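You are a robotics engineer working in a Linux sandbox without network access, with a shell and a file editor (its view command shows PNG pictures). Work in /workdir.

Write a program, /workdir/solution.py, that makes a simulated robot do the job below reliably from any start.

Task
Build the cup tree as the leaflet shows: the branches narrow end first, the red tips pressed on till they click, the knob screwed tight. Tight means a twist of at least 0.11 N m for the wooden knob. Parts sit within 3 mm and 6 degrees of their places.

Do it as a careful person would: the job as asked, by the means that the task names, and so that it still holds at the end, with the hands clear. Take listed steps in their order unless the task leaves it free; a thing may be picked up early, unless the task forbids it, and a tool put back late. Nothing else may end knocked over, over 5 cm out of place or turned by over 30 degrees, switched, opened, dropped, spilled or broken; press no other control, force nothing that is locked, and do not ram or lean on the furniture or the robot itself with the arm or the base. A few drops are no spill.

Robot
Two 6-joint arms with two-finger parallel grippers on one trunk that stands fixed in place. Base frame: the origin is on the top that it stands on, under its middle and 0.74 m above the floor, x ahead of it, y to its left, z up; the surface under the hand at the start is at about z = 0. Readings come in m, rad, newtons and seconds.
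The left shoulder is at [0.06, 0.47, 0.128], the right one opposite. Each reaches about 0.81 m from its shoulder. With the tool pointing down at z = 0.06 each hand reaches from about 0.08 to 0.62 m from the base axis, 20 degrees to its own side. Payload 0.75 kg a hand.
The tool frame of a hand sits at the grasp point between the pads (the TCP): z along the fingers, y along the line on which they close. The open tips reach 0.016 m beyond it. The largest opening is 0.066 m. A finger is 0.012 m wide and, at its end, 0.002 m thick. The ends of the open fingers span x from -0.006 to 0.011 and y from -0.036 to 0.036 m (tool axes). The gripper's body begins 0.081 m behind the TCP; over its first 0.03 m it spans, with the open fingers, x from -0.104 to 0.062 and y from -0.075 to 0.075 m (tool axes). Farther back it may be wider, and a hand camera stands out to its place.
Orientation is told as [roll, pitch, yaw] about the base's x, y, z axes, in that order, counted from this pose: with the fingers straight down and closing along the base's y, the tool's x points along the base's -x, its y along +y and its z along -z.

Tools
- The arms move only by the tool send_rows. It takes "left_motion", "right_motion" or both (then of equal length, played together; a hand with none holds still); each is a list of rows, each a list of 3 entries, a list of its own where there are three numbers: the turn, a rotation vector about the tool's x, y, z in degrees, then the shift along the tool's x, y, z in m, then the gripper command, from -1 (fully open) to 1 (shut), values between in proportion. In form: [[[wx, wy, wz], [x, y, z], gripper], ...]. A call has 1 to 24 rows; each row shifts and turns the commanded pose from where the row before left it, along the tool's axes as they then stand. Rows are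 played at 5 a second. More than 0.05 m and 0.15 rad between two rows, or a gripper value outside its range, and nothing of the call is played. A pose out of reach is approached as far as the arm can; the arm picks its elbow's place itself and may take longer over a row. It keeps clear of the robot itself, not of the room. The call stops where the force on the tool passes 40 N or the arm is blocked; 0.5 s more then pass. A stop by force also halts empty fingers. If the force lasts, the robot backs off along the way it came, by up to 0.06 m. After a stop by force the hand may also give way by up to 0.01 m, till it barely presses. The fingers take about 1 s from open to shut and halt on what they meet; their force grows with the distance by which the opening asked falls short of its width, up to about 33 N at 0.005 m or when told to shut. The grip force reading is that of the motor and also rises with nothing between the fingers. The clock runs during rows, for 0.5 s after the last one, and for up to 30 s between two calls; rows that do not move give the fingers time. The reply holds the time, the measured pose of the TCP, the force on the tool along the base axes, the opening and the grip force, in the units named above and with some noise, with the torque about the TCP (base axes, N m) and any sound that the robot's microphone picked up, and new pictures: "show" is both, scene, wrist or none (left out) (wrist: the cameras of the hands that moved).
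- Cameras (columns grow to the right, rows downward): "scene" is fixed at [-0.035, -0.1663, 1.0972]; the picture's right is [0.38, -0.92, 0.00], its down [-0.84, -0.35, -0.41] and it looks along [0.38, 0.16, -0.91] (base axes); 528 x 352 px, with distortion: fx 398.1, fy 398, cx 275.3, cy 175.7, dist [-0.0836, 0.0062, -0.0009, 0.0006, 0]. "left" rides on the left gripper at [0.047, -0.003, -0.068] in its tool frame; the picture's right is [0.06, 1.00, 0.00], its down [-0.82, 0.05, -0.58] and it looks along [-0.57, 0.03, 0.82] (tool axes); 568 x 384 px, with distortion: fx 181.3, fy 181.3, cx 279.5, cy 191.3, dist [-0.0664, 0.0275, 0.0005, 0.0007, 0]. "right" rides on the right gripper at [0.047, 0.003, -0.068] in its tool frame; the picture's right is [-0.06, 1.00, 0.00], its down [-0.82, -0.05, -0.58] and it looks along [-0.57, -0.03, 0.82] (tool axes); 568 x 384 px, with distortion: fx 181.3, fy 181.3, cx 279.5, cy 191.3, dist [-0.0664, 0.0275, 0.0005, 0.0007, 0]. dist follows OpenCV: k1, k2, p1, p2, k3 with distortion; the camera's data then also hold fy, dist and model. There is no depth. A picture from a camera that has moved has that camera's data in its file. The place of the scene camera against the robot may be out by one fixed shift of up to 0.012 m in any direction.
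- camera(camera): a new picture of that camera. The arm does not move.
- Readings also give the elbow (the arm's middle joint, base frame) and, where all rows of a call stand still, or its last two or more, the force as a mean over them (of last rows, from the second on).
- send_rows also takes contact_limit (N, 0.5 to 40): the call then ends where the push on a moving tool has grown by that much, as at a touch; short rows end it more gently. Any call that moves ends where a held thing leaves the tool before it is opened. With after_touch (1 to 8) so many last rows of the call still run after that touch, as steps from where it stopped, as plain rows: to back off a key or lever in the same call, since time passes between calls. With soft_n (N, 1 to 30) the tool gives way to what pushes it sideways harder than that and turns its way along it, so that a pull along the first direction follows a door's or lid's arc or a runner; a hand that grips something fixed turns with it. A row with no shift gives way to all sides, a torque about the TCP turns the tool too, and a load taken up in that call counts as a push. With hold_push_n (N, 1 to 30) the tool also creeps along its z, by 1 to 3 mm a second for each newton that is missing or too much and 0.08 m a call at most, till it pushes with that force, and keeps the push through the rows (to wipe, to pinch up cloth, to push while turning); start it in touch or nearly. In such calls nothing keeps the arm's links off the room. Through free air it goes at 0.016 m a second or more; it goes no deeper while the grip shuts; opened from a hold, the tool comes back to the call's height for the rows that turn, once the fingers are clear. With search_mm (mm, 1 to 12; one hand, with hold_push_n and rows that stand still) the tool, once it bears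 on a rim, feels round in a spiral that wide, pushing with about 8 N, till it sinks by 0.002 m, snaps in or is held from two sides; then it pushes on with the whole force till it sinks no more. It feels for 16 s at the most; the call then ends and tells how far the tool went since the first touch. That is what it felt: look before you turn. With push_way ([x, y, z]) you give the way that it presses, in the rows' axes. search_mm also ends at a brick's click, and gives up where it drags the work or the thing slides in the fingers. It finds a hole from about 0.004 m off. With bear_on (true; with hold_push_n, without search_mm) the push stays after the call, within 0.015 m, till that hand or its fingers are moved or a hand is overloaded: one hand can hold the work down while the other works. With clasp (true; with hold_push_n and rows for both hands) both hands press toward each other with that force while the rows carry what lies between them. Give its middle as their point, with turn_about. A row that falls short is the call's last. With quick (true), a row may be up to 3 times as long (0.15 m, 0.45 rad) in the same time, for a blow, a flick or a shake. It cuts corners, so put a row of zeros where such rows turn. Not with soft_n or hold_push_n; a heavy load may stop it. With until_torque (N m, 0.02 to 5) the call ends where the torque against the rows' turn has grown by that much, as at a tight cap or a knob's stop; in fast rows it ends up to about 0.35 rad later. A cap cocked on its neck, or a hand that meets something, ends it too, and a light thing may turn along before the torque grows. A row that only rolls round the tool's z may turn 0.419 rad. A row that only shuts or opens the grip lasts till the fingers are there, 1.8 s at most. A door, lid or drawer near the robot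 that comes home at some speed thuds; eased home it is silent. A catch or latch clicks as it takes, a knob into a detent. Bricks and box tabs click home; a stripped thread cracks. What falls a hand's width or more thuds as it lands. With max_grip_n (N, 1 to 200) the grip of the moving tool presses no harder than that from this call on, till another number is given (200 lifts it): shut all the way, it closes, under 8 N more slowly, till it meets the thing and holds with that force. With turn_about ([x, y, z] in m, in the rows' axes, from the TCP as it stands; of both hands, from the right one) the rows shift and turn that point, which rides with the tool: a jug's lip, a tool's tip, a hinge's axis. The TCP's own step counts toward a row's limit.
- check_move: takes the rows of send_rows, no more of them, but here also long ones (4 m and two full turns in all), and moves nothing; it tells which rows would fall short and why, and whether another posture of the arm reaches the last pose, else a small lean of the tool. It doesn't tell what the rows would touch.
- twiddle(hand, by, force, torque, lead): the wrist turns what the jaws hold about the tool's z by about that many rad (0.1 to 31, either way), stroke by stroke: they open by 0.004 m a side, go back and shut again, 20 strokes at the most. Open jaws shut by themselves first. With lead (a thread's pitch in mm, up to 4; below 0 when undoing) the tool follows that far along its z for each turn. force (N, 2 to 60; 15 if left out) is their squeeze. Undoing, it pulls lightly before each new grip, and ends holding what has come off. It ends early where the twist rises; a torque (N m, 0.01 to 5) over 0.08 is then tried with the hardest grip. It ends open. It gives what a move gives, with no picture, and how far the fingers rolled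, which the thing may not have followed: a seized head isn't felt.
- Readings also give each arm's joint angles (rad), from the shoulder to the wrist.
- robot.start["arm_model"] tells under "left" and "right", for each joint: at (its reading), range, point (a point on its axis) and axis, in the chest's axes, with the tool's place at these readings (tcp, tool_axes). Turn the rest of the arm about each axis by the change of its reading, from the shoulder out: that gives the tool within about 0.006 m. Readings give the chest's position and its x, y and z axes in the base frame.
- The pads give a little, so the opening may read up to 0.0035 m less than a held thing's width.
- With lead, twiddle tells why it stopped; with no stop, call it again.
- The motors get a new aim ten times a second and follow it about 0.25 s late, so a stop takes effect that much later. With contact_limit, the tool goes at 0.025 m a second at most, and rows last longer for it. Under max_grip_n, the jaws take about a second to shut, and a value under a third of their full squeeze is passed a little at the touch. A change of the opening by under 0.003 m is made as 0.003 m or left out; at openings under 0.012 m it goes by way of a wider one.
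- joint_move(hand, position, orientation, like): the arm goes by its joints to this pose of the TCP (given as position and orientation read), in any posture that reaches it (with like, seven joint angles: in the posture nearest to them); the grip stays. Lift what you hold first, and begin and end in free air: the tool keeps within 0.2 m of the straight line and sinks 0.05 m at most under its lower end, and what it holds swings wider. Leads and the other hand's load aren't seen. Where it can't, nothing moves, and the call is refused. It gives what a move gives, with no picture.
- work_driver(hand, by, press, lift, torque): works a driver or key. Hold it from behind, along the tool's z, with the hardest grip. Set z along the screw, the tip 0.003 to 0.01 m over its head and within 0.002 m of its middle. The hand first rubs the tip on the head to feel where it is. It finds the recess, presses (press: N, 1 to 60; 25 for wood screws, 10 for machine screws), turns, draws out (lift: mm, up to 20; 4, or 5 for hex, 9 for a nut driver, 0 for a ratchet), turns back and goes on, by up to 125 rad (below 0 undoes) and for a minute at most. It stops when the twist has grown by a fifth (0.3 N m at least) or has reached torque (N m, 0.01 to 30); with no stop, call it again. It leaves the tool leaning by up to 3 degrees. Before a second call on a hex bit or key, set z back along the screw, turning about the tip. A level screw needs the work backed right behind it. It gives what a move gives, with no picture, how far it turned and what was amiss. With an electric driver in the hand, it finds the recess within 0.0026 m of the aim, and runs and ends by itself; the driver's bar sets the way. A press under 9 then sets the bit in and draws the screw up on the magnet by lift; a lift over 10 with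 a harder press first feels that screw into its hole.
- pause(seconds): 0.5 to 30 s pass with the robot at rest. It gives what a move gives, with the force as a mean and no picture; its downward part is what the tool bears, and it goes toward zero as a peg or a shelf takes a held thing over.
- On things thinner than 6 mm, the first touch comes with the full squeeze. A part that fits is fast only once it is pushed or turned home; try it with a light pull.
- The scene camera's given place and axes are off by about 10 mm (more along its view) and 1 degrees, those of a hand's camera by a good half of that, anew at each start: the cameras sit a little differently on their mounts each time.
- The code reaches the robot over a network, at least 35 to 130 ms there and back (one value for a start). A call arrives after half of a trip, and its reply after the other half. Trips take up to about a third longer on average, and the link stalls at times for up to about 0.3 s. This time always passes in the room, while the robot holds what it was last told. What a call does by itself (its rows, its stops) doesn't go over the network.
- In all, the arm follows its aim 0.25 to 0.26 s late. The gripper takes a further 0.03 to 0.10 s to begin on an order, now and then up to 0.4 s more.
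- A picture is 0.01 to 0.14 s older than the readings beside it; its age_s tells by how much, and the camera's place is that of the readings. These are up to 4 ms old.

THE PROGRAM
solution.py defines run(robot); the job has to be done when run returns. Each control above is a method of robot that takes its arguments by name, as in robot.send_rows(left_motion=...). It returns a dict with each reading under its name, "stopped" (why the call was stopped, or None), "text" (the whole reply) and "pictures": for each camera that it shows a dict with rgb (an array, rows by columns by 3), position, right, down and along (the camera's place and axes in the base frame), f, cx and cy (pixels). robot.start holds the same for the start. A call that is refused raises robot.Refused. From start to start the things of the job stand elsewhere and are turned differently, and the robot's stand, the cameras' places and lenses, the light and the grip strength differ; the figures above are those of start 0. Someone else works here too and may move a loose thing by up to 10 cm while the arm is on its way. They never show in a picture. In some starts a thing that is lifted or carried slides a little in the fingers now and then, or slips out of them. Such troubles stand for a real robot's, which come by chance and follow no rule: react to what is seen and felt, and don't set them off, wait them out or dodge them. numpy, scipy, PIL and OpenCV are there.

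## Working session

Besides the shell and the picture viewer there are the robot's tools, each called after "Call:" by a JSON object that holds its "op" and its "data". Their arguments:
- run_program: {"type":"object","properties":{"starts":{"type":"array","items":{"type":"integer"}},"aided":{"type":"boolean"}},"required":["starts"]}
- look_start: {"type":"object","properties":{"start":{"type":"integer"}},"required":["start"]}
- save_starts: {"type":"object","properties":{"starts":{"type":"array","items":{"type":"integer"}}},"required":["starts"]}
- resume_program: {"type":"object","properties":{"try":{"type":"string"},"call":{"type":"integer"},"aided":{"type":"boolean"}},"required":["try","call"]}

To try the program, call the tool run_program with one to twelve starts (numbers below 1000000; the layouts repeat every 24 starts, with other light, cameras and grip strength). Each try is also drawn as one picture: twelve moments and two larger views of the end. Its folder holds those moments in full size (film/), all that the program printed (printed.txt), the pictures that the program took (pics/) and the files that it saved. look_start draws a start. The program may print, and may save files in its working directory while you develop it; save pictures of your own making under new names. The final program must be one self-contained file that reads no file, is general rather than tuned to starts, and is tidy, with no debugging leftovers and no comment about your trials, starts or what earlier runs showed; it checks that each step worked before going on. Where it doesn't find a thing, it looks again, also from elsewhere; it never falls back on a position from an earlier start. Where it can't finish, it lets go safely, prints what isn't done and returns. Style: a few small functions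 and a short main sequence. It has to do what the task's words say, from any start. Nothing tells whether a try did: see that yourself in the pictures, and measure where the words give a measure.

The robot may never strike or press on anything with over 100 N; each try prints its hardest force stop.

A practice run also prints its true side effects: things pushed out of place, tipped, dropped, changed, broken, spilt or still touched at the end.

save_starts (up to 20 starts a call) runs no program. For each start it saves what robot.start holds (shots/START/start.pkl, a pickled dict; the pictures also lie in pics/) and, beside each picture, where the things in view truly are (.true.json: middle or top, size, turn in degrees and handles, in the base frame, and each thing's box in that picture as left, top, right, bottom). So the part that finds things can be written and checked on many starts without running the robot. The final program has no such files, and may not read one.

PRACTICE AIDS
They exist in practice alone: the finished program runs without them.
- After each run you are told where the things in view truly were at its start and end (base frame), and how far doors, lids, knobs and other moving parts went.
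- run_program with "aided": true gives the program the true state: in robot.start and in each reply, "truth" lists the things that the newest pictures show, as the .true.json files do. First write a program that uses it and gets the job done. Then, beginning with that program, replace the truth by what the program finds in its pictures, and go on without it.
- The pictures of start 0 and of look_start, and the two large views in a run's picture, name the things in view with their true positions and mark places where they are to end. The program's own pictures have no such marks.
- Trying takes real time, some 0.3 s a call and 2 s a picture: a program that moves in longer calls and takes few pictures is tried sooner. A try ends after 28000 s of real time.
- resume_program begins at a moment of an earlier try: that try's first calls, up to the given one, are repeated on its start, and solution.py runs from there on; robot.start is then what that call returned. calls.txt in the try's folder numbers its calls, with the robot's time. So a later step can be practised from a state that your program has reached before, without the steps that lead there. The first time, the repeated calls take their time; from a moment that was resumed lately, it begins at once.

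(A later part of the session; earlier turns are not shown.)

View /workdir/runs/059_start308/film.png

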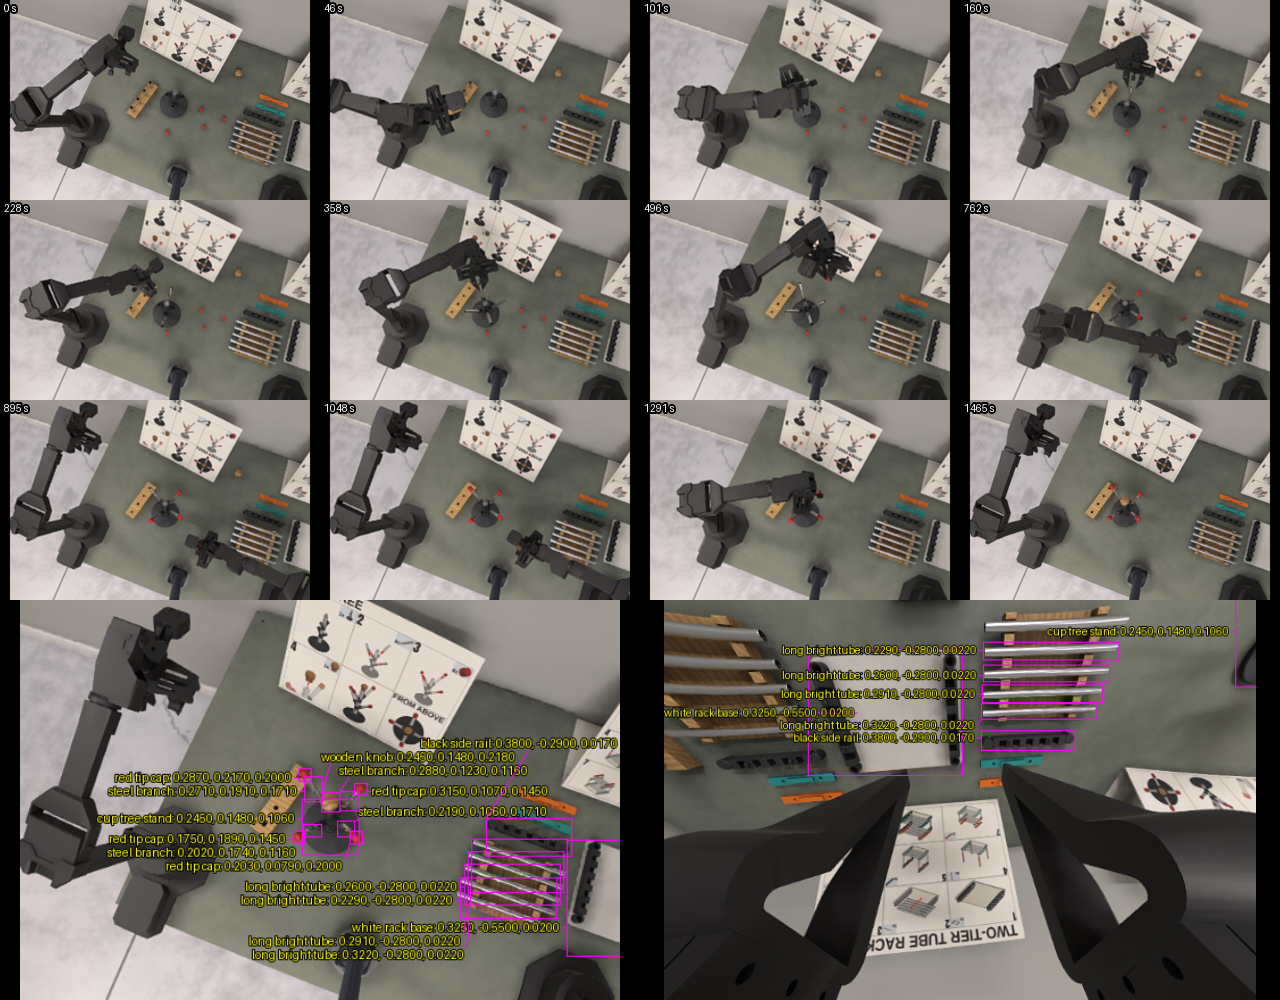

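```bash
cd /workdir && ls runs/059_start308 runs/059_start308/film; cat runs/059_start308/printed.txt; tail -5 runs/059_start308/calls.txt | cut -c1-300; grep -c . runs/059_start308/calls.txt
```

```text
runs/059_start308:
calls.txt
film
film.png
pics
printed.txt
solution.py

runs/059_start308/film:
00_0s.png
01_46s.png
02_101s.png
03_160s.png
04_228s.png
05_358s.png
06_496s.png
07_762s.png
08_895s.png
09_1048s.png
10_1291s.png
11_1465s.png
Trouble: the stand is not where it was
Trouble: the branch is not in its socket
The cup tree is built.
771 1432.6 s send_rows
772 1432.8 s camera
773 1436.6 s send_rows
774 1436.7 s camera
775 1464.5 s send_rows
775
```

Call:
{"op": "run_program", "data": {"starts": [312,313,314,315,316,317,318,319,320,321,322,323]}}

```text
start 312: the program ran to its end; ended at 906 s after 497 calls; force stops 1, the hardest at 40 N; side effects: none; picture: runs/060_start312/film.png
truly, at the start (base frame, m): cup tree stand middle [0.225, 0.172, 0.106], turned 104.0 degrees; steel branch middle [0.273, 0.353, 0.051], turned -75.0 degrees; steel branch middle [0.317, 0.364, 0.051], turned -75.0 degrees; steel branch middle [0.362, 0.376, 0.051], turned -75.0 degrees; steel branch middle [0.406, 0.387, 0.051], turned -75.0 degrees; red tip cap middle [0.368, 0.09, 0.01], turned -108.0 degrees; red tip cap middle [0.308, 0.031, 0.01], turned 145.0 degrees; red tip cap middle [0.056, 0.196, 0.01], turned -175.0 degrees; red tip cap middle [0.048, 0.132, 0.01], turned -134.0 degrees; wooden knob middle [0.386, 0.262, 0.018], turned 137.0 degrees; wooden branch holder middle [0.34, 0.37, 0.012], turned 15.0 degrees; white rack base middle [0.275, -0.5, 0.02], turned -90.0 degrees; leaflet middle [0.584, 0.253, 0.133], turned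 -90.0 degrees; leaflet middle [0.579, -0.5, 0.133], turned -90.0 degrees; long bright tube middle [0.272, -0.23, 0.022], turned -90.0 degrees; teal locking strip middle [0.382, -0.265, 0.007], turned 0.0 degrees
truly, at the end (base frame, m): cup tree stand middle [0.226, 0.172, 0.106], turned -153.0 degrees; steel branch middle [0.249, 0.127, 0.171], turned -121.0 degrees; steel branch middle [0.204, 0.216, 0.171], turned 61.0 degrees; steel branch middle [0.182, 0.149, 0.116], turned 152.0 degrees; steel branch middle [0.271, 0.194, 0.116], turned -30.0 degrees; red tip cap middle [0.263, 0.099, 0.2], turned -171.0 degrees; red tip cap middle [0.299, 0.208, 0.145], turned -18.0 degrees; red tip cap middle [0.19, 0.244, 0.2], turned -28.0 degrees; red tip cap middle [0.154, 0.135, 0.145], turned 143.0 degrees; wooden knob middle [0.226, 0.172, 0.218], turned -155.0 degrees; white rack base middle [0.275, -0.5, 0.02], turned -90.0 degrees; wooden branch holder middle [0.332, 0.373, 0.012], turned 14.0 degrees; leaflet middle [0.579, -0.5, 0.133], turned -90.0 degrees; long bright tube middle [0.272, -0.23, 0.022], turned -90.0 degrees; teal locking strip middle [0.382, -0.265, 0.007], turned 0.0 degrees; black side rail middle [0.33, -0.24, 0.017], turned 0.0 degrees
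The cup tree is built.

start 313: the program ran to its end; ended at 1389 s after 767 calls; force stops 0; side effects: none; picture: runs/060_start313/film.png
truly, at the start (base frame, m): cup tree stand middle [0.164, 0.134, 0.106], turned 180.0 degrees; steel branch middle [0.308, 0.263, 0.051], turned -56.0 degrees; steel branch middle [0.347, 0.289, 0.051], turned -56.0 degrees; steel branch middle [0.385, 0.315, 0.051], turned -56.0 degrees; steel branch middle [0.423, 0.34, 0.051], turned -56.0 degrees; red tip cap middle [0.33, -0.01, 0.01], turned -56.0 degrees; red tip cap middle [0.257, 0.07, 0.01], turned 79.0 degrees; red tip cap middle [0.436, 0.173, 0.01], turned -134.0 degrees; red tip cap middle [0.231, -0.072, 0.01], turned -169.0 degrees; wooden knob middle [0.396, -0.104, 0.018], turned 3.0 degrees; white rack base middle [0.325, -0.55, 0.02], turned -90.0 degrees; wooden branch holder middle [0.366, 0.302, 0.012], turned 34.0 degrees; long bright tube middle [0.291, -0.28, 0.022], turned -90.0 degrees; long bright tube middle [0.322, -0.28, 0.022], turned -90.0 degrees; long bright tube middle [0.26, -0.28, 0.022], turned -90.0 degrees; long bright tube middle [0.229, -0.28, 0.022], turned -90.0 degrees
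truly, at the end (base frame, m): cup tree stand middle [0.165, 0.137, 0.106], turned 149.0 degrees; steel branch middle [0.207, 0.111, 0.116], turned -68.0 degrees; steel branch middle [0.122, 0.162, 0.116], turned 121.0 degrees; steel branch middle [0.19, 0.18, 0.171], turned 6.0 degrees; steel branch middle [0.139, 0.094, 0.171], turned -178.0 degrees; red tip cap middle [0.234, 0.095, 0.145], turned -62.0 degrees; red tip cap middle [0.205, 0.207, 0.2], turned 157.0 degrees; red tip cap middle [0.123, 0.067, 0.2], turned 148.0 degrees; red tip cap middle [0.095, 0.178, 0.145], turned 54.0 degrees; wooden knob middle [0.165, 0.137, 0.218], turned 142.0 degrees; white rack base middle [0.325, -0.55, 0.02], turned -90.0 degrees; long bright tube middle [0.291, -0.28, 0.022], turned -90.0 degrees; long bright tube middle [0.322, -0.28, 0.022], turned -90.0 degrees; long bright tube middle [0.26, -0.28, 0.022], turned -90.0 degrees; wooden branch holder middle [0.363, 0.305, 0.012], turned 34.0 degrees; long bright tube middle [0.229, -0.28, 0.022], turned -90.0 degrees
The cup tree is built.

start 314: the program ran to its end; ended at 1229 s after 692 calls; force stops 0; side effects: none; picture: runs/060_start314/film.png
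truly, at the start (base frame, m): cup tree stand middle [0.335, 0.124, 0.106], turned -5.0 degrees; steel branch middle [0.345, 0.338, 0.051], turned -76.0 degrees; steel branch middle [0.39, 0.349, 0.051], turned -76.0 degrees; steel branch middle [0.435, 0.36, 0.051], turned -76.0 degrees; steel branch middle [0.479, 0.371, 0.051], turned -76.0 degrees; red tip cap middle [0.203, 0.226, 0.01], turned 169.0 degrees; red tip cap middle [0.332, -0.039, 0.01], turned -72.0 degrees; red tip cap middle [0.235, 0.164, 0.01], turned -87.0 degrees; red tip cap middle [0.146, 0.078, 0.01], turned 138.0 degrees; wooden knob middle [0.408, -0.009, 0.018], turned -123.0 degrees; white rack base middle [0.325, -0.5, 0.02], turned -90.0 degrees; wooden branch holder middle [0.412, 0.354, 0.012], turned 14.0 degrees; long bright tube middle [0.291, -0.23, 0.022], turned -90.0 degrees; long bright tube middle [0.322, -0.23, 0.022], turned -90.0 degrees; long bright tube middle [0.26, -0.23, 0.022], turned -90.0 degrees; long bright tube middle [0.229, -0.23, 0.022], turned -90.0 degrees
truly, at the end (base frame, m): cup tree stand middle [0.328, 0.133, 0.106], turned -21.0 degrees; steel branch middle [0.346, 0.179, 0.171], turned 9.0 degrees; steel branch middle [0.31, 0.086, 0.171], turned -169.0 degrees; steel branch middle [0.281, 0.15, 0.116], turned 88.0 degrees; steel branch middle [0.374, 0.114, 0.116], turned -82.0 degrees; red tip cap middle [0.298, 0.057, 0.2], turned 163.0 degrees; red tip cap middle [0.252, 0.161, 0.145], turned 80.0 degrees; red tip cap middle [0.358, 0.208, 0.2], turned 100.0 degrees; red tip cap middle [0.403, 0.103, 0.145], turned -137.0 degrees; wooden knob middle [0.328, 0.133, 0.218], turned 50.0 degrees; white rack base middle [0.325, -0.5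, 0.02], turned -90.0 degrees; wooden branch holder middle [0.401, 0.356, 0.012], turned 14.0 degrees; long bright tube middle [0.291, -0.23, 0.022], turned -90.0 degrees; long bright tube middle [0.322, -0.23, 0.022], turned -90.0 degrees; long bright tube middle [0.26, -0.23, 0.022], turned -90.0 degrees; long bright tube middle [0.229, -0.23, 0.022], turned -90.0 degrees
The cup tree is built.

start 315: the program ran to its end; ended at 1287 s after 721 calls; force stops 0; side effects: none; picture: runs/060_start315/film.png
truly, at the start (base frame, m): cup tree stand middle [0.257, 0.101, 0.106], turned 111.0 degrees; steel branch middle [0.224, 0.333, 0.051], turned -99.0 degrees; steel branch middle [0.27, 0.326, 0.051], turned -99.0 degrees; steel branch middle [0.315, 0.319, 0.051], turned -99.0 degrees; steel branch middle [0.361, 0.311, 0.051], turned -99.0 degrees; red tip cap middle [0.21, -0.062, 0.01], turned 137.0 degrees; red tip cap middle [0.332, 0.235, 0.01], turned 142.0 degrees; red tip cap middle [0.387, -0.054, 0.01], turned 108.0 degrees; red tip cap middle [0.387, 0.002, 0.01], turned 37.0 degrees; wooden knob middle [0.338, -0.152, 0.018], turned 10.0 degrees; wooden branch holder middle [0.293, 0.322, 0.012], turned -9.0 degrees; white rack base middle [0.275, -0.55, 0.02], turned -90.0 degrees; leaflet middle [0.528, 0.198, 0.133], turned -91.0 degrees; long bright tube middle [0.272, -0.28, 0.022], turned -90.0 degrees; black side rail middle [0.33, -0.29, 0.017], turned 0.0 degrees; long bright tube middle [0.241, -0.28, 0.022], turned -90.0 degrees
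truly, at the end (base frame, m): cup tree stand middle [0.247, 0.104, 0.106], turned 148.0 degrees; steel branch middle [0.221, 0.062, 0.171], turned 148.0 degrees; steel branch middle [0.205, 0.13, 0.116], turned 58.0 degrees; steel branch middle [0.273, 0.146, 0.171], turned -35.0 degrees; red tip cap middle [0.204, 0.035, 0.2], turned 102.0 degrees; red tip cap middle [0.178, 0.147, 0.145], turned -23.0 degrees; red tip cap middle [0.29, 0.173, 0.2], turned -90.0 degrees; wooden knob middle [0.247, 0.104, 0.218], turned 131.0 degrees; white rack base middle [0.275, -0.55, 0.02], turned -90.0 degrees; wooden branch holder middle [0.285, 0.327, 0.012], turned -9.0 degrees; long bright tube middle [0.272, -0.28, 0.022], turned -90.0 degrees; black side rail middle [0.33, -0.29, 0.017], turned 0.0 degrees; long bright tube middle [0.241, -0.28, 0.022], turned -90.0 degrees; teal locking strip middle [0.382, -0.315, 0.007], turned 0.0 degrees; leaflet middle [0.579, -0.55, 0.133], turned -90.0 degrees; long bright tube middle [0.21, -0.28, 0.022], turned -90.0 degrees
The cup tree is built.

start 316: the program ran to its end; ended at 1220 s after 677 calls; force stops 1, the hardest at 40 N; side effects: none; picture: runs/060_start316/film.png
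truly, at the start (base frame, m): cup tree stand middle [0.287, 0.107, 0.106], turned 111.0 degrees; steel branch middle [0.207, 0.268, 0.051], turned -90.0 degrees; steel branch middle [0.253, 0.267, 0.051], turned -90.0 degrees; steel branch middle [0.299, 0.267, 0.051], turned -90.0 degrees; steel branch middle [0.345, 0.267, 0.051], turned -90.0 degrees; red tip cap middle [0.099, 0.096, 0.01], turned 88.0 degrees; red tip cap middle [0.422, 0.153, 0.01], turned -92.0 degrees; red tip cap middle [0.198, -0.028, 0.01], turned 170.0 degrees; red tip cap middle [0.331, -0.065, 0.01], turned 110.0 degrees; wooden knob middle [0.421, 0.07, 0.018], turned -167.0 degrees; wooden branch holder middle [0.276, 0.267, 0.012], turned 0.0 degrees; white rack base middle [0.275, -0.55, 0.02], turned -90.0 degrees; long bright tube middle [0.272, -0.28, 0.022], turned -90.0 degrees; black side rail middle [0.33, -0.29, 0.017], turned 0.0 degrees; long bright tube middle [0.241, -0.28, 0.022], turned -90.0 degrees; teal locking strip middle [0.382, -0.315, 0.007], turned 0.0 degrees
truly, at the end (base frame, m): cup tree stand middle [0.289, 0.108, 0.106], turned 150.0 degrees; steel branch middle [0.333, 0.083, 0.116], turned -76.0 degrees; steel branch middle [0.265, 0.064, 0.171], turned -175.0 degrees; steel branch middle [0.246, 0.132, 0.116], turned 96.0 degrees; steel branch middle [0.314, 0.151, 0.171], turned -16.0 degrees; red tip cap middle [0.219, 0.147, 0.145], turned -54.0 degrees; red tip cap middle [0.249, 0.037, 0.2], turned -141.0 degrees; red tip cap middle [0.36, 0.068, 0.145], turned 132.0 degrees; red tip cap middle [0.33, 0.178, 0.2], turned -14.0 degrees; wooden knob middle [0.289, 0.108, 0.218], turned -10.0 degrees; white rack base middle [0.275, -0.55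, 0.02], turned -90.0 degrees; long bright tube middle [0.272, -0.28, 0.022], turned -90.0 degrees; black side rail middle [0.33, -0.29, 0.017], turned 0.0 degrees; long bright tube middle [0.241, -0.28, 0.022], turned -90.0 degrees; teal locking strip middle [0.382, -0.315, 0.007], turned 0.0 degrees; long bright tube middle [0.21, -0.28, 0.022], turned -90.0 degrees
The cup tree is built.

start 317: the program ran to its end; ended at 1124 s after 649 calls; force stops 0; side effects: none; picture: runs/060_start317/film.png
truly, at the start (base frame, m): cup tree stand middle [0.191, 0.123, 0.106], turned 175.0 degrees; steel branch middle [0.157, 0.319, 0.051], turned -85.0 degrees; steel branch middle [0.203, 0.323, 0.051], turned -85.0 degrees; steel branch middle [0.249, 0.328, 0.051], turned -85.0 degrees; steel branch middle [0.295, 0.332, 0.051], turned -85.0 degrees; red tip cap middle [0.337, 0.015, 0.01], turned -32.0 degrees; red tip cap middle [0.164, 0.241, 0.01], turned 109.0 degrees; red tip cap middle [0.302, 0.262, 0.01], turned -39.0 degrees; red tip cap middle [0.377, 0.189, 0.01], turned -21.0 degrees; wooden knob middle [0.498, -0.004, 0.018], turned 32.0 degrees; wooden branch holder middle [0.226, 0.325, 0.012], turned 5.0 degrees; white rack base middle [0.275, -0.5, 0.02], turned -90.0 degrees; leaflet middle [0.564, 0.272, 0.133], turned -93.0 degrees; leaflet middle [0.579, -0.5, 0.133], turned -90.0 degrees; long bright tube middle [0.272, -0.23, 0.022], turned -90.0 degrees; black side rail middle [0.33, -0.24, 0.017], turned 0.0 degrees
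truly, at the end (base frame, m): cup tree stand middle [0.182, 0.13, 0.106], turned 136.0 degrees; steel branch middle [0.147, 0.094, 0.171], turned -79.0 degrees; steel branch middle [0.217, 0.166, 0.171], turned -32.0 degrees; steel branch middle [0.218, 0.095, 0.116], turned -101.0 degrees; steel branch middle [0.146, 0.165, 0.116], turned 80.0 degrees; red tip cap middle [0.24, 0.074, 0.145], turned -14.0 degrees; red tip cap middle [0.239, 0.188, 0.2], turned -89.0 degrees; red tip cap middle [0.124, 0.187, 0.145], turned -168.0 degrees; red tip cap middle [0.126, 0.072, 0.2], turned -66.0 degrees; wooden knob middle [0.182, 0.13, 0.218], turned -151.0 degrees; white rack base middle [0.275, -0.5, 0.02], turned -90.0 degrees; wooden branch holder middle [0.222, 0.328, 0.012], turned 5.0 degrees; leaflet middle [0.579, -0.5, 0.133], turned -90.0 degrees; long bright tube middle [0.272, -0.23, 0.022], turned -90.0 degrees; black side rail middle [0.33, -0.24, 0.017], turned 0.0 degrees; teal locking strip middle [0.382, -0.265, 0.007], turned 0.0 degrees
The cup tree is built.

start 318: the program ran to its end; ended at 1462 s after 853 calls; force stops 1, the hardest at 40 N; side effects: none; picture: runs/060_start318/film.png
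truly, at the start (base frame, m): cup tree stand middle [0.289, 0.037, 0.106], turned -94.0 degrees; steel branch middle [0.267, 0.289, 0.051], turned -91.0 degrees; steel branch middle [0.313, 0.289, 0.051], turned -91.0 degrees; steel branch middle [0.359, 0.288, 0.051], turned -91.0 degrees; steel branch middle [0.405, 0.288, 0.051], turned -91.0 degrees; red tip cap middle [0.347, 0.182, 0.01], turned 136.0 degrees; red tip cap middle [0.299, -0.104, 0.01], turned -26.0 degrees; red tip cap middle [0.398, 0.184, 0.01], turned -77.0 degrees; red tip cap middle [0.428, 0.08, 0.01], turned -123.0 degrees; wooden knob middle [0.476, -0.025, 0.018], turned 41.0 degrees; wooden branch holder middle [0.336, 0.289, 0.012], turned -1.0 degrees; leaflet middle [0.624, 0.248, 0.133], turned -86.0 degrees; long bright tube middle [0.291, -0.28, 0.022], turned -90.0 degrees; long bright tube middle [0.26, -0.28, 0.022], turned -90.0 degrees; long bright tube middle [0.322, -0.28, 0.022], turned -90.0 degrees; long bright tube middle [0.229, -0.28, 0.022], turned -90.0 degrees
truly, at the end (base frame, m): cup tree stand middle [0.278, 0.058, 0.106], turned -38.0 degrees; steel branch middle [0.308, 0.097, 0.171], turned 27.0 degrees; steel branch middle [0.239, 0.089, 0.116], turned 81.0 degrees; steel branch middle [0.247, 0.019, 0.171], turned 160.0 degrees; steel branch middle [0.317, 0.027, 0.116], turned -111.0 degrees; red tip cap middle [0.214, 0.109, 0.145], turned -14.0 degrees; red tip cap middle [0.327, 0.122, 0.2], turned -79.0 degrees; red tip cap middle [0.342, 0.008, 0.145], turned -61.0 degrees; red tip cap middle [0.228, -0.006, 0.2], turned -111.0 degrees; wooden knob middle [0.278, 0.058, 0.218], turned 166.0 degrees; white rack base middle [0.325, -0.55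, 0.02], turned -90.0 degrees; long bright tube middle [0.291, -0.28, 0.022], turned -90.0 degrees; long bright tube middle [0.322, -0.28, 0.022], turned -90.0 degrees; long bright tube middle [0.26, -0.28, 0.022], turned -90.0 degrees; long bright tube middle [0.229, -0.28, 0.022], turned -90.0 degrees; wooden branch holder middle [0.331, 0.292, 0.012], turned -1.0 degrees
Trouble: the knob is not where it was
The cup tree is built.

start 319: the program ran to its end; ended at 1696 s after 925 calls; force stops 3, the hardest at 46 N; side effects: none; picture: runs/060_start319/film.png
truly, at the start (base frame, m): cup tree stand middle [0.373, 0.173, 0.106], turned -99.0 degrees; steel branch middle [0.305, 0.302, 0.051], turned -93.0 degrees; steel branch middle [0.35, 0.3, 0.051], turned -93.0 degrees; steel branch middle [0.396, 0.298, 0.051], turned -93.0 degrees; steel branch middle [0.442, 0.296, 0.051], turned -93.0 degrees; red tip cap middle [0.155, 0.06, 0.01], turned 128.0 degrees; red tip cap middle [0.231, 0.202, 0.01], turned 171.0 degrees; red tip cap middle [0.469, -0.039, 0.01], turned -171.0 degrees; red tip cap middle [0.371, 0.039, 0.01], turned 98.0 degrees; wooden knob middle [0.494, 0.047, 0.018], turned 138.0 degrees; white rack base middle [0.375, -0.55, 0.02], turned -90.0 degrees; long bright tube middle [0.31, -0.28, 0.022], turned -90.0 degrees; long bright tube middle [0.279, -0.28, 0.022], turned -90.0 degrees; long bright tube middle [0.341, -0.28, 0.022], turned -90.0 degrees; long bright tube middle [0.248, -0.28, 0.022], turned -90.0 degrees; long bright tube middle [0.372, -0.28, 0.022], turned -90.0 degrees
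truly, at the end (base frame, m): cup tree stand middle [0.369, 0.176, 0.106], turned 164.0 degrees; steel branch middle [0.417, 0.162, 0.116], turned -89.0 degrees; steel branch middle [0.321, 0.19, 0.116], turned 110.0 degrees; steel branch middle [0.355, 0.128, 0.171], turned 179.0 degrees; steel branch middle [0.383, 0.224, 0.171], turned 18.0 degrees; red tip cap middle [0.447, 0.154, 0.145], turned 162.0 degrees; red tip cap middle [0.347, 0.098, 0.2], turned 111.0 degrees; red tip cap middle [0.392, 0.254, 0.2], turned -72.0 degrees; red tip cap middle [0.291, 0.198, 0.145], turned -10.0 degrees; wooden knob middle [0.369, 0.176, 0.218], turned 31.0 degrees; white rack base middle [0.375, -0.55, 0.02], turned -90.0 degrees; long bright tube middle [0.31, -0.28, 0.022], turned -90.0 degrees; long bright tube middle [0.279, -0.28, 0.022], turned -90.0 degrees; long bright tube middle [0.341, -0.28, 0.022], turned -90.0 degrees; wooden branch holder middle [0.363, 0.305, 0.012], turned -3.0 degrees; long bright tube middle [0.248, -0.28, 0.022], turned -90.0 degrees
Trouble: the knob is not where it was
The cup tree is built.

start 320: the program ran to its end; ended at 1116 s after 648 calls; force stops 0; side effects: none; picture: runs/060_start320/film.png
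truly, at the start (base frame, m): cup tree stand middle [0.217, 0.146, 0.106], turned 65.0 degrees; steel branch middle [0.169, 0.311, 0.051], turned -82.0 degrees; steel branch middle [0.214, 0.317, 0.051], turned -82.0 degrees; steel branch middle [0.26, 0.324, 0.051], turned -82.0 degrees; steel branch middle [0.305, 0.33, 0.051], turned -82.0 degrees; red tip cap middle [0.382, -0.12, 0.01], turned 6.0 degrees; red tip cap middle [0.354, -0.024, 0.01], turned -163.0 degrees; red tip cap middle [0.492, 0.144, 0.01], turned 111.0 degrees; red tip cap middle [0.377, 0.049, 0.01], turned -28.0 degrees; wooden knob middle [0.35, 0.12, 0.018], turned 83.0 degrees; white rack base middle [0.325, -0.55, 0.02], turned -90.0 degrees; wooden branch holder middle [0.237, 0.32, 0.012], turned 8.0 degrees; long bright tube middle [0.291, -0.28, 0.022], turned -90.0 degrees; long bright tube middle [0.322, -0.28, 0.022], turned -90.0 degrees; long bright tube middle [0.26, -0.28, 0.022], turned -90.0 degrees; long bright tube middle [0.229, -0.28, 0.022], turned -90.0 degrees
truly, at the end (base frame, m): cup tree stand middle [0.217, 0.154, 0.106], turned -26.0 degrees; steel branch middle [0.195, 0.109, 0.171], turned 155.0 degrees; steel branch middle [0.24, 0.198, 0.171], turned -12.0 degrees; steel branch middle [0.262, 0.132, 0.116], turned -82.0 degrees; steel branch middle [0.172, 0.176, 0.116], turned 99.0 degrees; red tip cap middle [0.254, 0.226, 0.2], turned -156.0 degrees; red tip cap middle [0.29, 0.118, 0.145], turned -132.0 degrees; red tip cap middle [0.181, 0.081, 0.2], turned 6.0 degrees; red tip cap middle [0.144, 0.189, 0.145], turned -130.0 degrees; wooden knob middle [0.217, 0.154, 0.218], turned -129.0 degrees; white rack base middle [0.325, -0.55, 0.02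], turned -90.0 degrees; wooden branch holder middle [0.234, 0.325, 0.012], turned 8.0 degrees; long bright tube middle [0.291, -0.28, 0.022], turned -90.0 degrees; long bright tube middle [0.322, -0.28, 0.022], turned -90.0 degrees; long bright tube middle [0.26, -0.28, 0.022], turned -90.0 degrees; long bright tube middle [0.229, -0.28, 0.022], turned -90.0 degrees
The cup tree is built.

start 321: the program ran to its end; ended at 1165 s after 673 calls; force stops 2, the hardest at 40 N; side effects: none; picture: runs/060_start321/film.png
truly, at the start (base frame, m): cup tree stand middle [0.274, 0.156, 0.106], turned 0.0 degrees; steel branch middle [0.251, 0.281, 0.051], turned -79.0 degrees; steel branch middle [0.296, 0.289, 0.051], turned -79.0 degrees; steel branch middle [0.341, 0.298, 0.051], turned -79.0 degrees; steel branch middle [0.386, 0.306, 0.051], turned -79.0 degrees; red tip cap middle [0.392, -0.1, 0.01], turned 16.0 degrees; red tip cap middle [0.458, 0.087, 0.01], turned -26.0 degrees; red tip cap middle [0.13, -0.094, 0.01], turned 69.0 degrees; red tip cap middle [0.406, 0.082, 0.01], turned 105.0 degrees; wooden knob middle [0.357, 0.019, 0.018], turned 114.0 degrees; wooden branch holder middle [0.318, 0.293, 0.012], turned 11.0 degrees; white rack base middle [0.325, -0.55, 0.02], turned -90.0 degrees; long bright tube middle [0.291, -0.28, 0.022], turned -90.0 degrees; long bright tube middle [0.322, -0.28, 0.022], turned -90.0 degrees; long bright tube middle [0.26, -0.28, 0.022], turned -90.0 degrees; long bright tube middle [0.229, -0.28, 0.022], turned -90.0 degrees
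truly, at the end (base frame, m): cup tree stand middle [0.273, 0.16, 0.106], turned -153.0 degrees; steel branch middle [0.295, 0.115, 0.171], turned -99.0 degrees; steel branch middle [0.25, 0.205, 0.171], turned 61.0 degrees; steel branch middle [0.228, 0.138, 0.116], turned 150.0 degrees; steel branch middle [0.317, 0.182, 0.116], turned -31.0 degrees; red tip cap middle [0.345, 0.196, 0.145], turned 132.0 degrees; red tip cap middle [0.2, 0.124, 0.145], turned -115.0 degrees; red tip cap middle [0.236, 0.233, 0.2], turned -79.0 degrees; red tip cap middle [0.308, 0.087, 0.2], turned -161.0 degrees; wooden knob middle [0.273, 0.16, 0.218], turned -78.0 degrees; white rack base middle [0.325, -0.55, 0.02], turned -90.0 degrees; long bright tube middle [0.291, -0.28, 0.022], turned -90.0 degrees; long bright tube middle [0.322, -0.28, 0.022], turned -90.0 degrees; wooden branch holder middle [0.313, 0.295, 0.012], turned 10.0 degrees; long bright tube middle [0.26, -0.28, 0.022], turned -90.0 degrees; long bright tube middle [0.229, -0.28, 0.022], turned -90.0 degrees
The cup tree is built.

start 322: the program ran to its end; ended at 1002 s after 574 calls; force stops 1, the hardest at 40 N; side effects: none; picture: runs/060_start322/film.png
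truly, at the start (base frame, m): cup tree stand middle [0.337, 0.134, 0.106], turned -33.0 degrees; steel branch middle [0.157, 0.301, 0.051], turned -97.0 degrees; steel branch middle [0.202, 0.295, 0.051], turned -97.0 degrees; steel branch middle [0.248, 0.29, 0.051], turned -97.0 degrees; steel branch middle [0.293, 0.284, 0.051], turned -97.0 degrees; red tip cap middle [0.247, -0.047, 0.01], turned -33.0 degrees; red tip cap middle [0.213, -0.125, 0.01], turned -52.0 degrees; red tip cap middle [0.193, 0.02, 0.01], turned -29.0 degrees; red tip cap middle [0.288, -0.066, 0.01], turned -72.0 degrees; wooden knob middle [0.342, -0.074, 0.018], turned 142.0 degrees; wooden branch holder middle [0.225, 0.293, 0.012], turned -7.0 degrees; leaflet middle [0.582, 0.278, 0.133], turned -91.0 degrees; white rack base middle [0.325, -0.55, 0.02], turned -90.0 degrees; long bright tube middle [0.291, -0.28, 0.022], turned -90.0 degrees; long bright tube middle [0.322, -0.28, 0.022], turned -90.0 degrees; long bright tube middle [0.26, -0.28, 0.022], turned -90.0 degrees
truly, at the end (base frame, m): cup tree stand middle [0.331, 0.144, 0.106], turned 157.0 degrees; steel branch middle [0.285, 0.163, 0.116], turned 164.0 degrees; steel branch middle [0.351, 0.19, 0.171], turned 61.0 degrees; steel branch middle [0.312, 0.098, 0.171], turned -173.0 degrees; steel branch middle [0.377, 0.125, 0.116], turned -97.0 degrees; red tip cap middle [0.256, 0.175, 0.145], turned -156.0 degrees; red tip cap middle [0.299, 0.07, 0.2], turned -72.0 degrees; red tip cap middle [0.363, 0.218, 0.2], turned 126.0 degrees; red tip cap middle [0.406, 0.113, 0.145], turned 2.0 degrees; wooden knob middle [0.331, 0.144, 0.218], turned -74.0 degrees; white rack base middle [0.325, -0.55, 0.02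], turned -90.0 degrees; long bright tube middle [0.291, -0.28, 0.022], turned -90.0 degrees; wooden branch holder middle [0.218, 0.298, 0.012], turned -8.0 degrees; long bright tube middle [0.322, -0.28, 0.022], turned -90.0 degrees; long bright tube middle [0.26, -0.28, 0.022], turned -90.0 degrees; long bright tube middle [0.229, -0.28, 0.022], turned -90.0 degrees
The cup tree is built.

start 323: the program ran to its end; ended at 1286 s after 708 calls; force stops 0; side effects: none; picture: runs/060_start323/film.png
truly, at the start (base frame, m): cup tree stand middle [0.187, 0.118, 0.106], turned -23.0 degrees; steel branch middle [0.247, 0.31, 0.051], turned -81.0 degrees; steel branch middle [0.292, 0.317, 0.051], turned -81.0 degrees; steel branch middle [0.337, 0.325, 0.051], turned -81.0 degrees; steel branch middle [0.383, 0.332, 0.051], turned -81.0 degrees; red tip cap middle [0.244, -0.131, 0.01], turned -156.0 degrees; red tip cap middle [0.244, -0.058, 0.01], turned -86.0 degrees; red tip cap middle [0.353, 0.192, 0.01], turned 43.0 degrees; red tip cap middle [0.254, -0.011, 0.01], turned 172.0 degrees; wooden knob middle [0.447, -0.192, 0.018], turned -68.0 degrees; white rack base middle [0.325, -0.55, 0.02], turned -90.0 degrees; wooden branch holder middle [0.315, 0.321, 0.012], turned 9.0 degrees; long bright tube middle [0.291, -0.28, 0.022], turned -90.0 degrees; long bright tube middle [0.322, -0.28, 0.022], turned -90.0 degrees; long bright tube middle [0.26, -0.28, 0.022], turned -90.0 degrees; long bright tube middle [0.229, -0.28, 0.022], turned -90.0 degrees
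truly, at the end (base frame, m): cup tree stand middle [0.182, 0.113, 0.106], turned -48.0 degrees; steel branch middle [0.149, 0.15, 0.116], turned 80.0 degrees; steel branch middle [0.219, 0.146, 0.171], turned -18.0 degrees; steel branch middle [0.145, 0.08, 0.171], turned 167.0 degrees; steel branch middle [0.216, 0.076, 0.116], turned -138.0 degrees; red tip cap middle [0.243, 0.167, 0.2], turned 68.0 degrees; red tip cap middle [0.122, 0.059, 0.2], turned -54.0 degrees; red tip cap middle [0.236, 0.053, 0.145], turned 52.0 degrees; red tip cap middle [0.128, 0.173, 0.145], turned 3.0 degrees; wooden knob middle [0.182, 0.113, 0.218], turned 67.0 degrees; white rack base middle [0.325, -0.55, 0.02], turned -90.0 degrees; wooden branch holder middle [0.308, 0.324, 0.012], turned 8.0 degrees; long bright tube middle [0.291, -0.28, 0.022], turned -90.0 degrees; long bright tube middle [0.322, -0.28, 0.022], turned -90.0 degrees; long bright tube middle [0.26, -0.28, 0.022], turned -90.0 degrees; long bright tube middle [0.229, -0.28, 0.022], turned -90.0 degrees
The cup tree is built.
```

```bash
cd /workdir && python3 - <<'E'
import glob,cv2,numpy as np
rows=[]
for d in ('060_start315','059_start300','059_start309'):
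    P=sorted(glob.glob(f'runs/{d}/pics/*left.png'),key=lambda p:int(p.split('/')[-1].split('_')[0]))
    print(d,len(P),P[-1])
    ims=[cv2.resize(cv2.imread(p)[20:220,180:380],None,fx=1.5,fy=1.5,interpolation=cv2.INTER_CUBIC) for p in P[-4:]]
    f=cv2.imread(sorted(glob.glob(f'runs/{d}/film/*.png'))[-1]); h,w=f.shape[:2]
    f=cv2.resize(f[int(.25*h):int(.85*h),int(.3*w):int(.3*w)+int(.6*h)],(300,300),interpolation=cv2.INTER_CUBIC)
    r=np.hstack(ims+[f]); cv2.putText(r,d,(4,16),0,0.55,(0,255,255),2); rows.append(r)
cv2.imwrite('v/end3.png',np.vstack(rows))
E
cmp solution.py final_a.py && cmp solution.py runs/060_start315/solution.py && echo same
```

```text
060_start315 108 runs/060_start315/pics/780_left.png
059_start300 123 runs/059_start300/pics/754_left.png
059_start309 105 runs/059_start309/pics/714_left.png
same
```

View /workdir/v/end3.png

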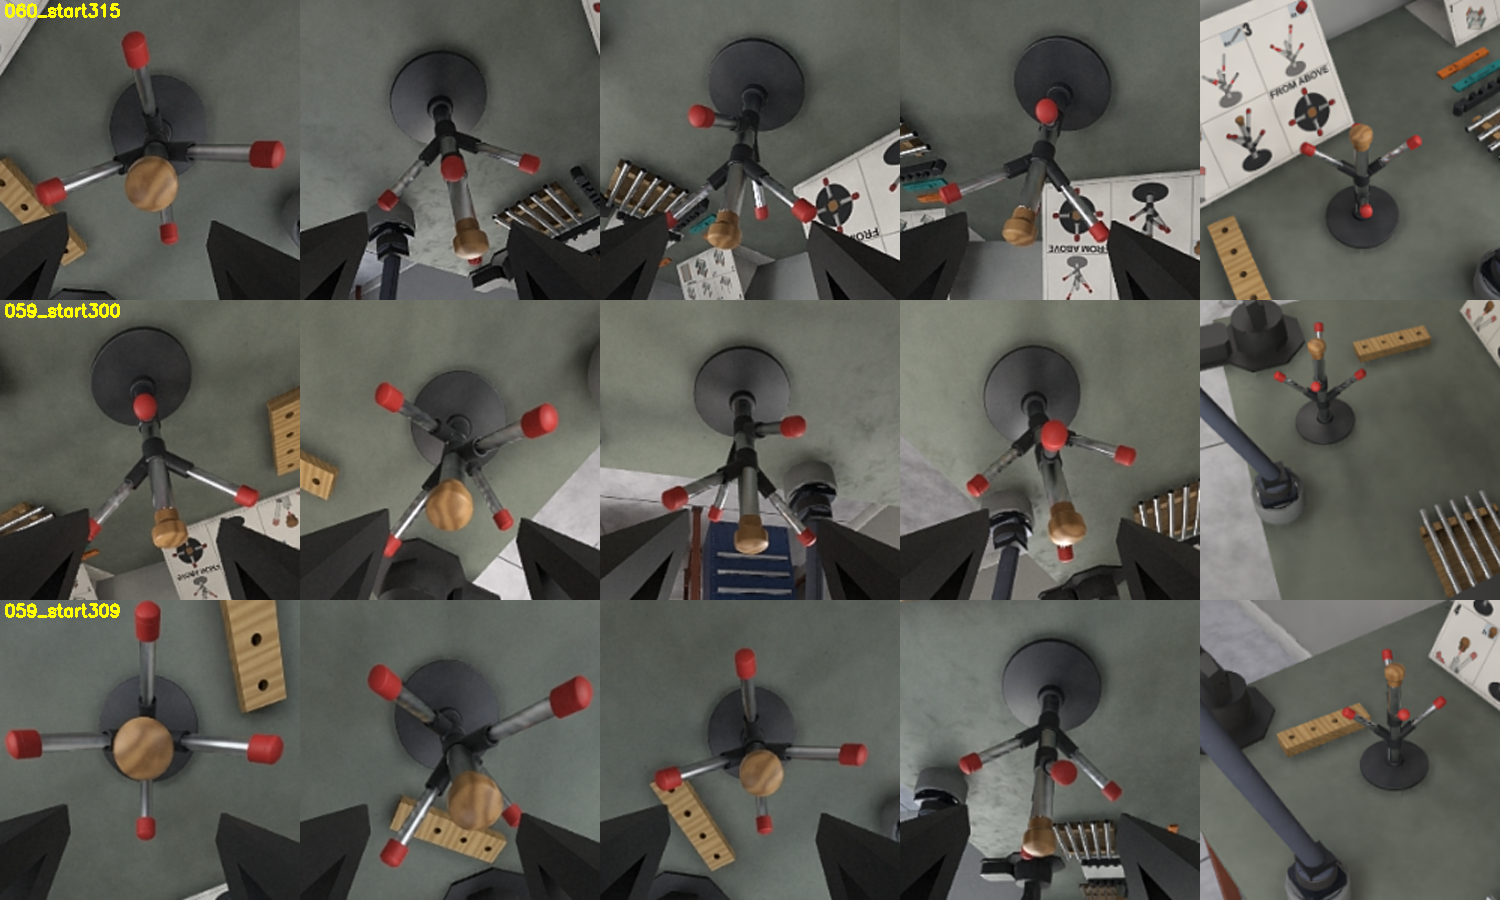

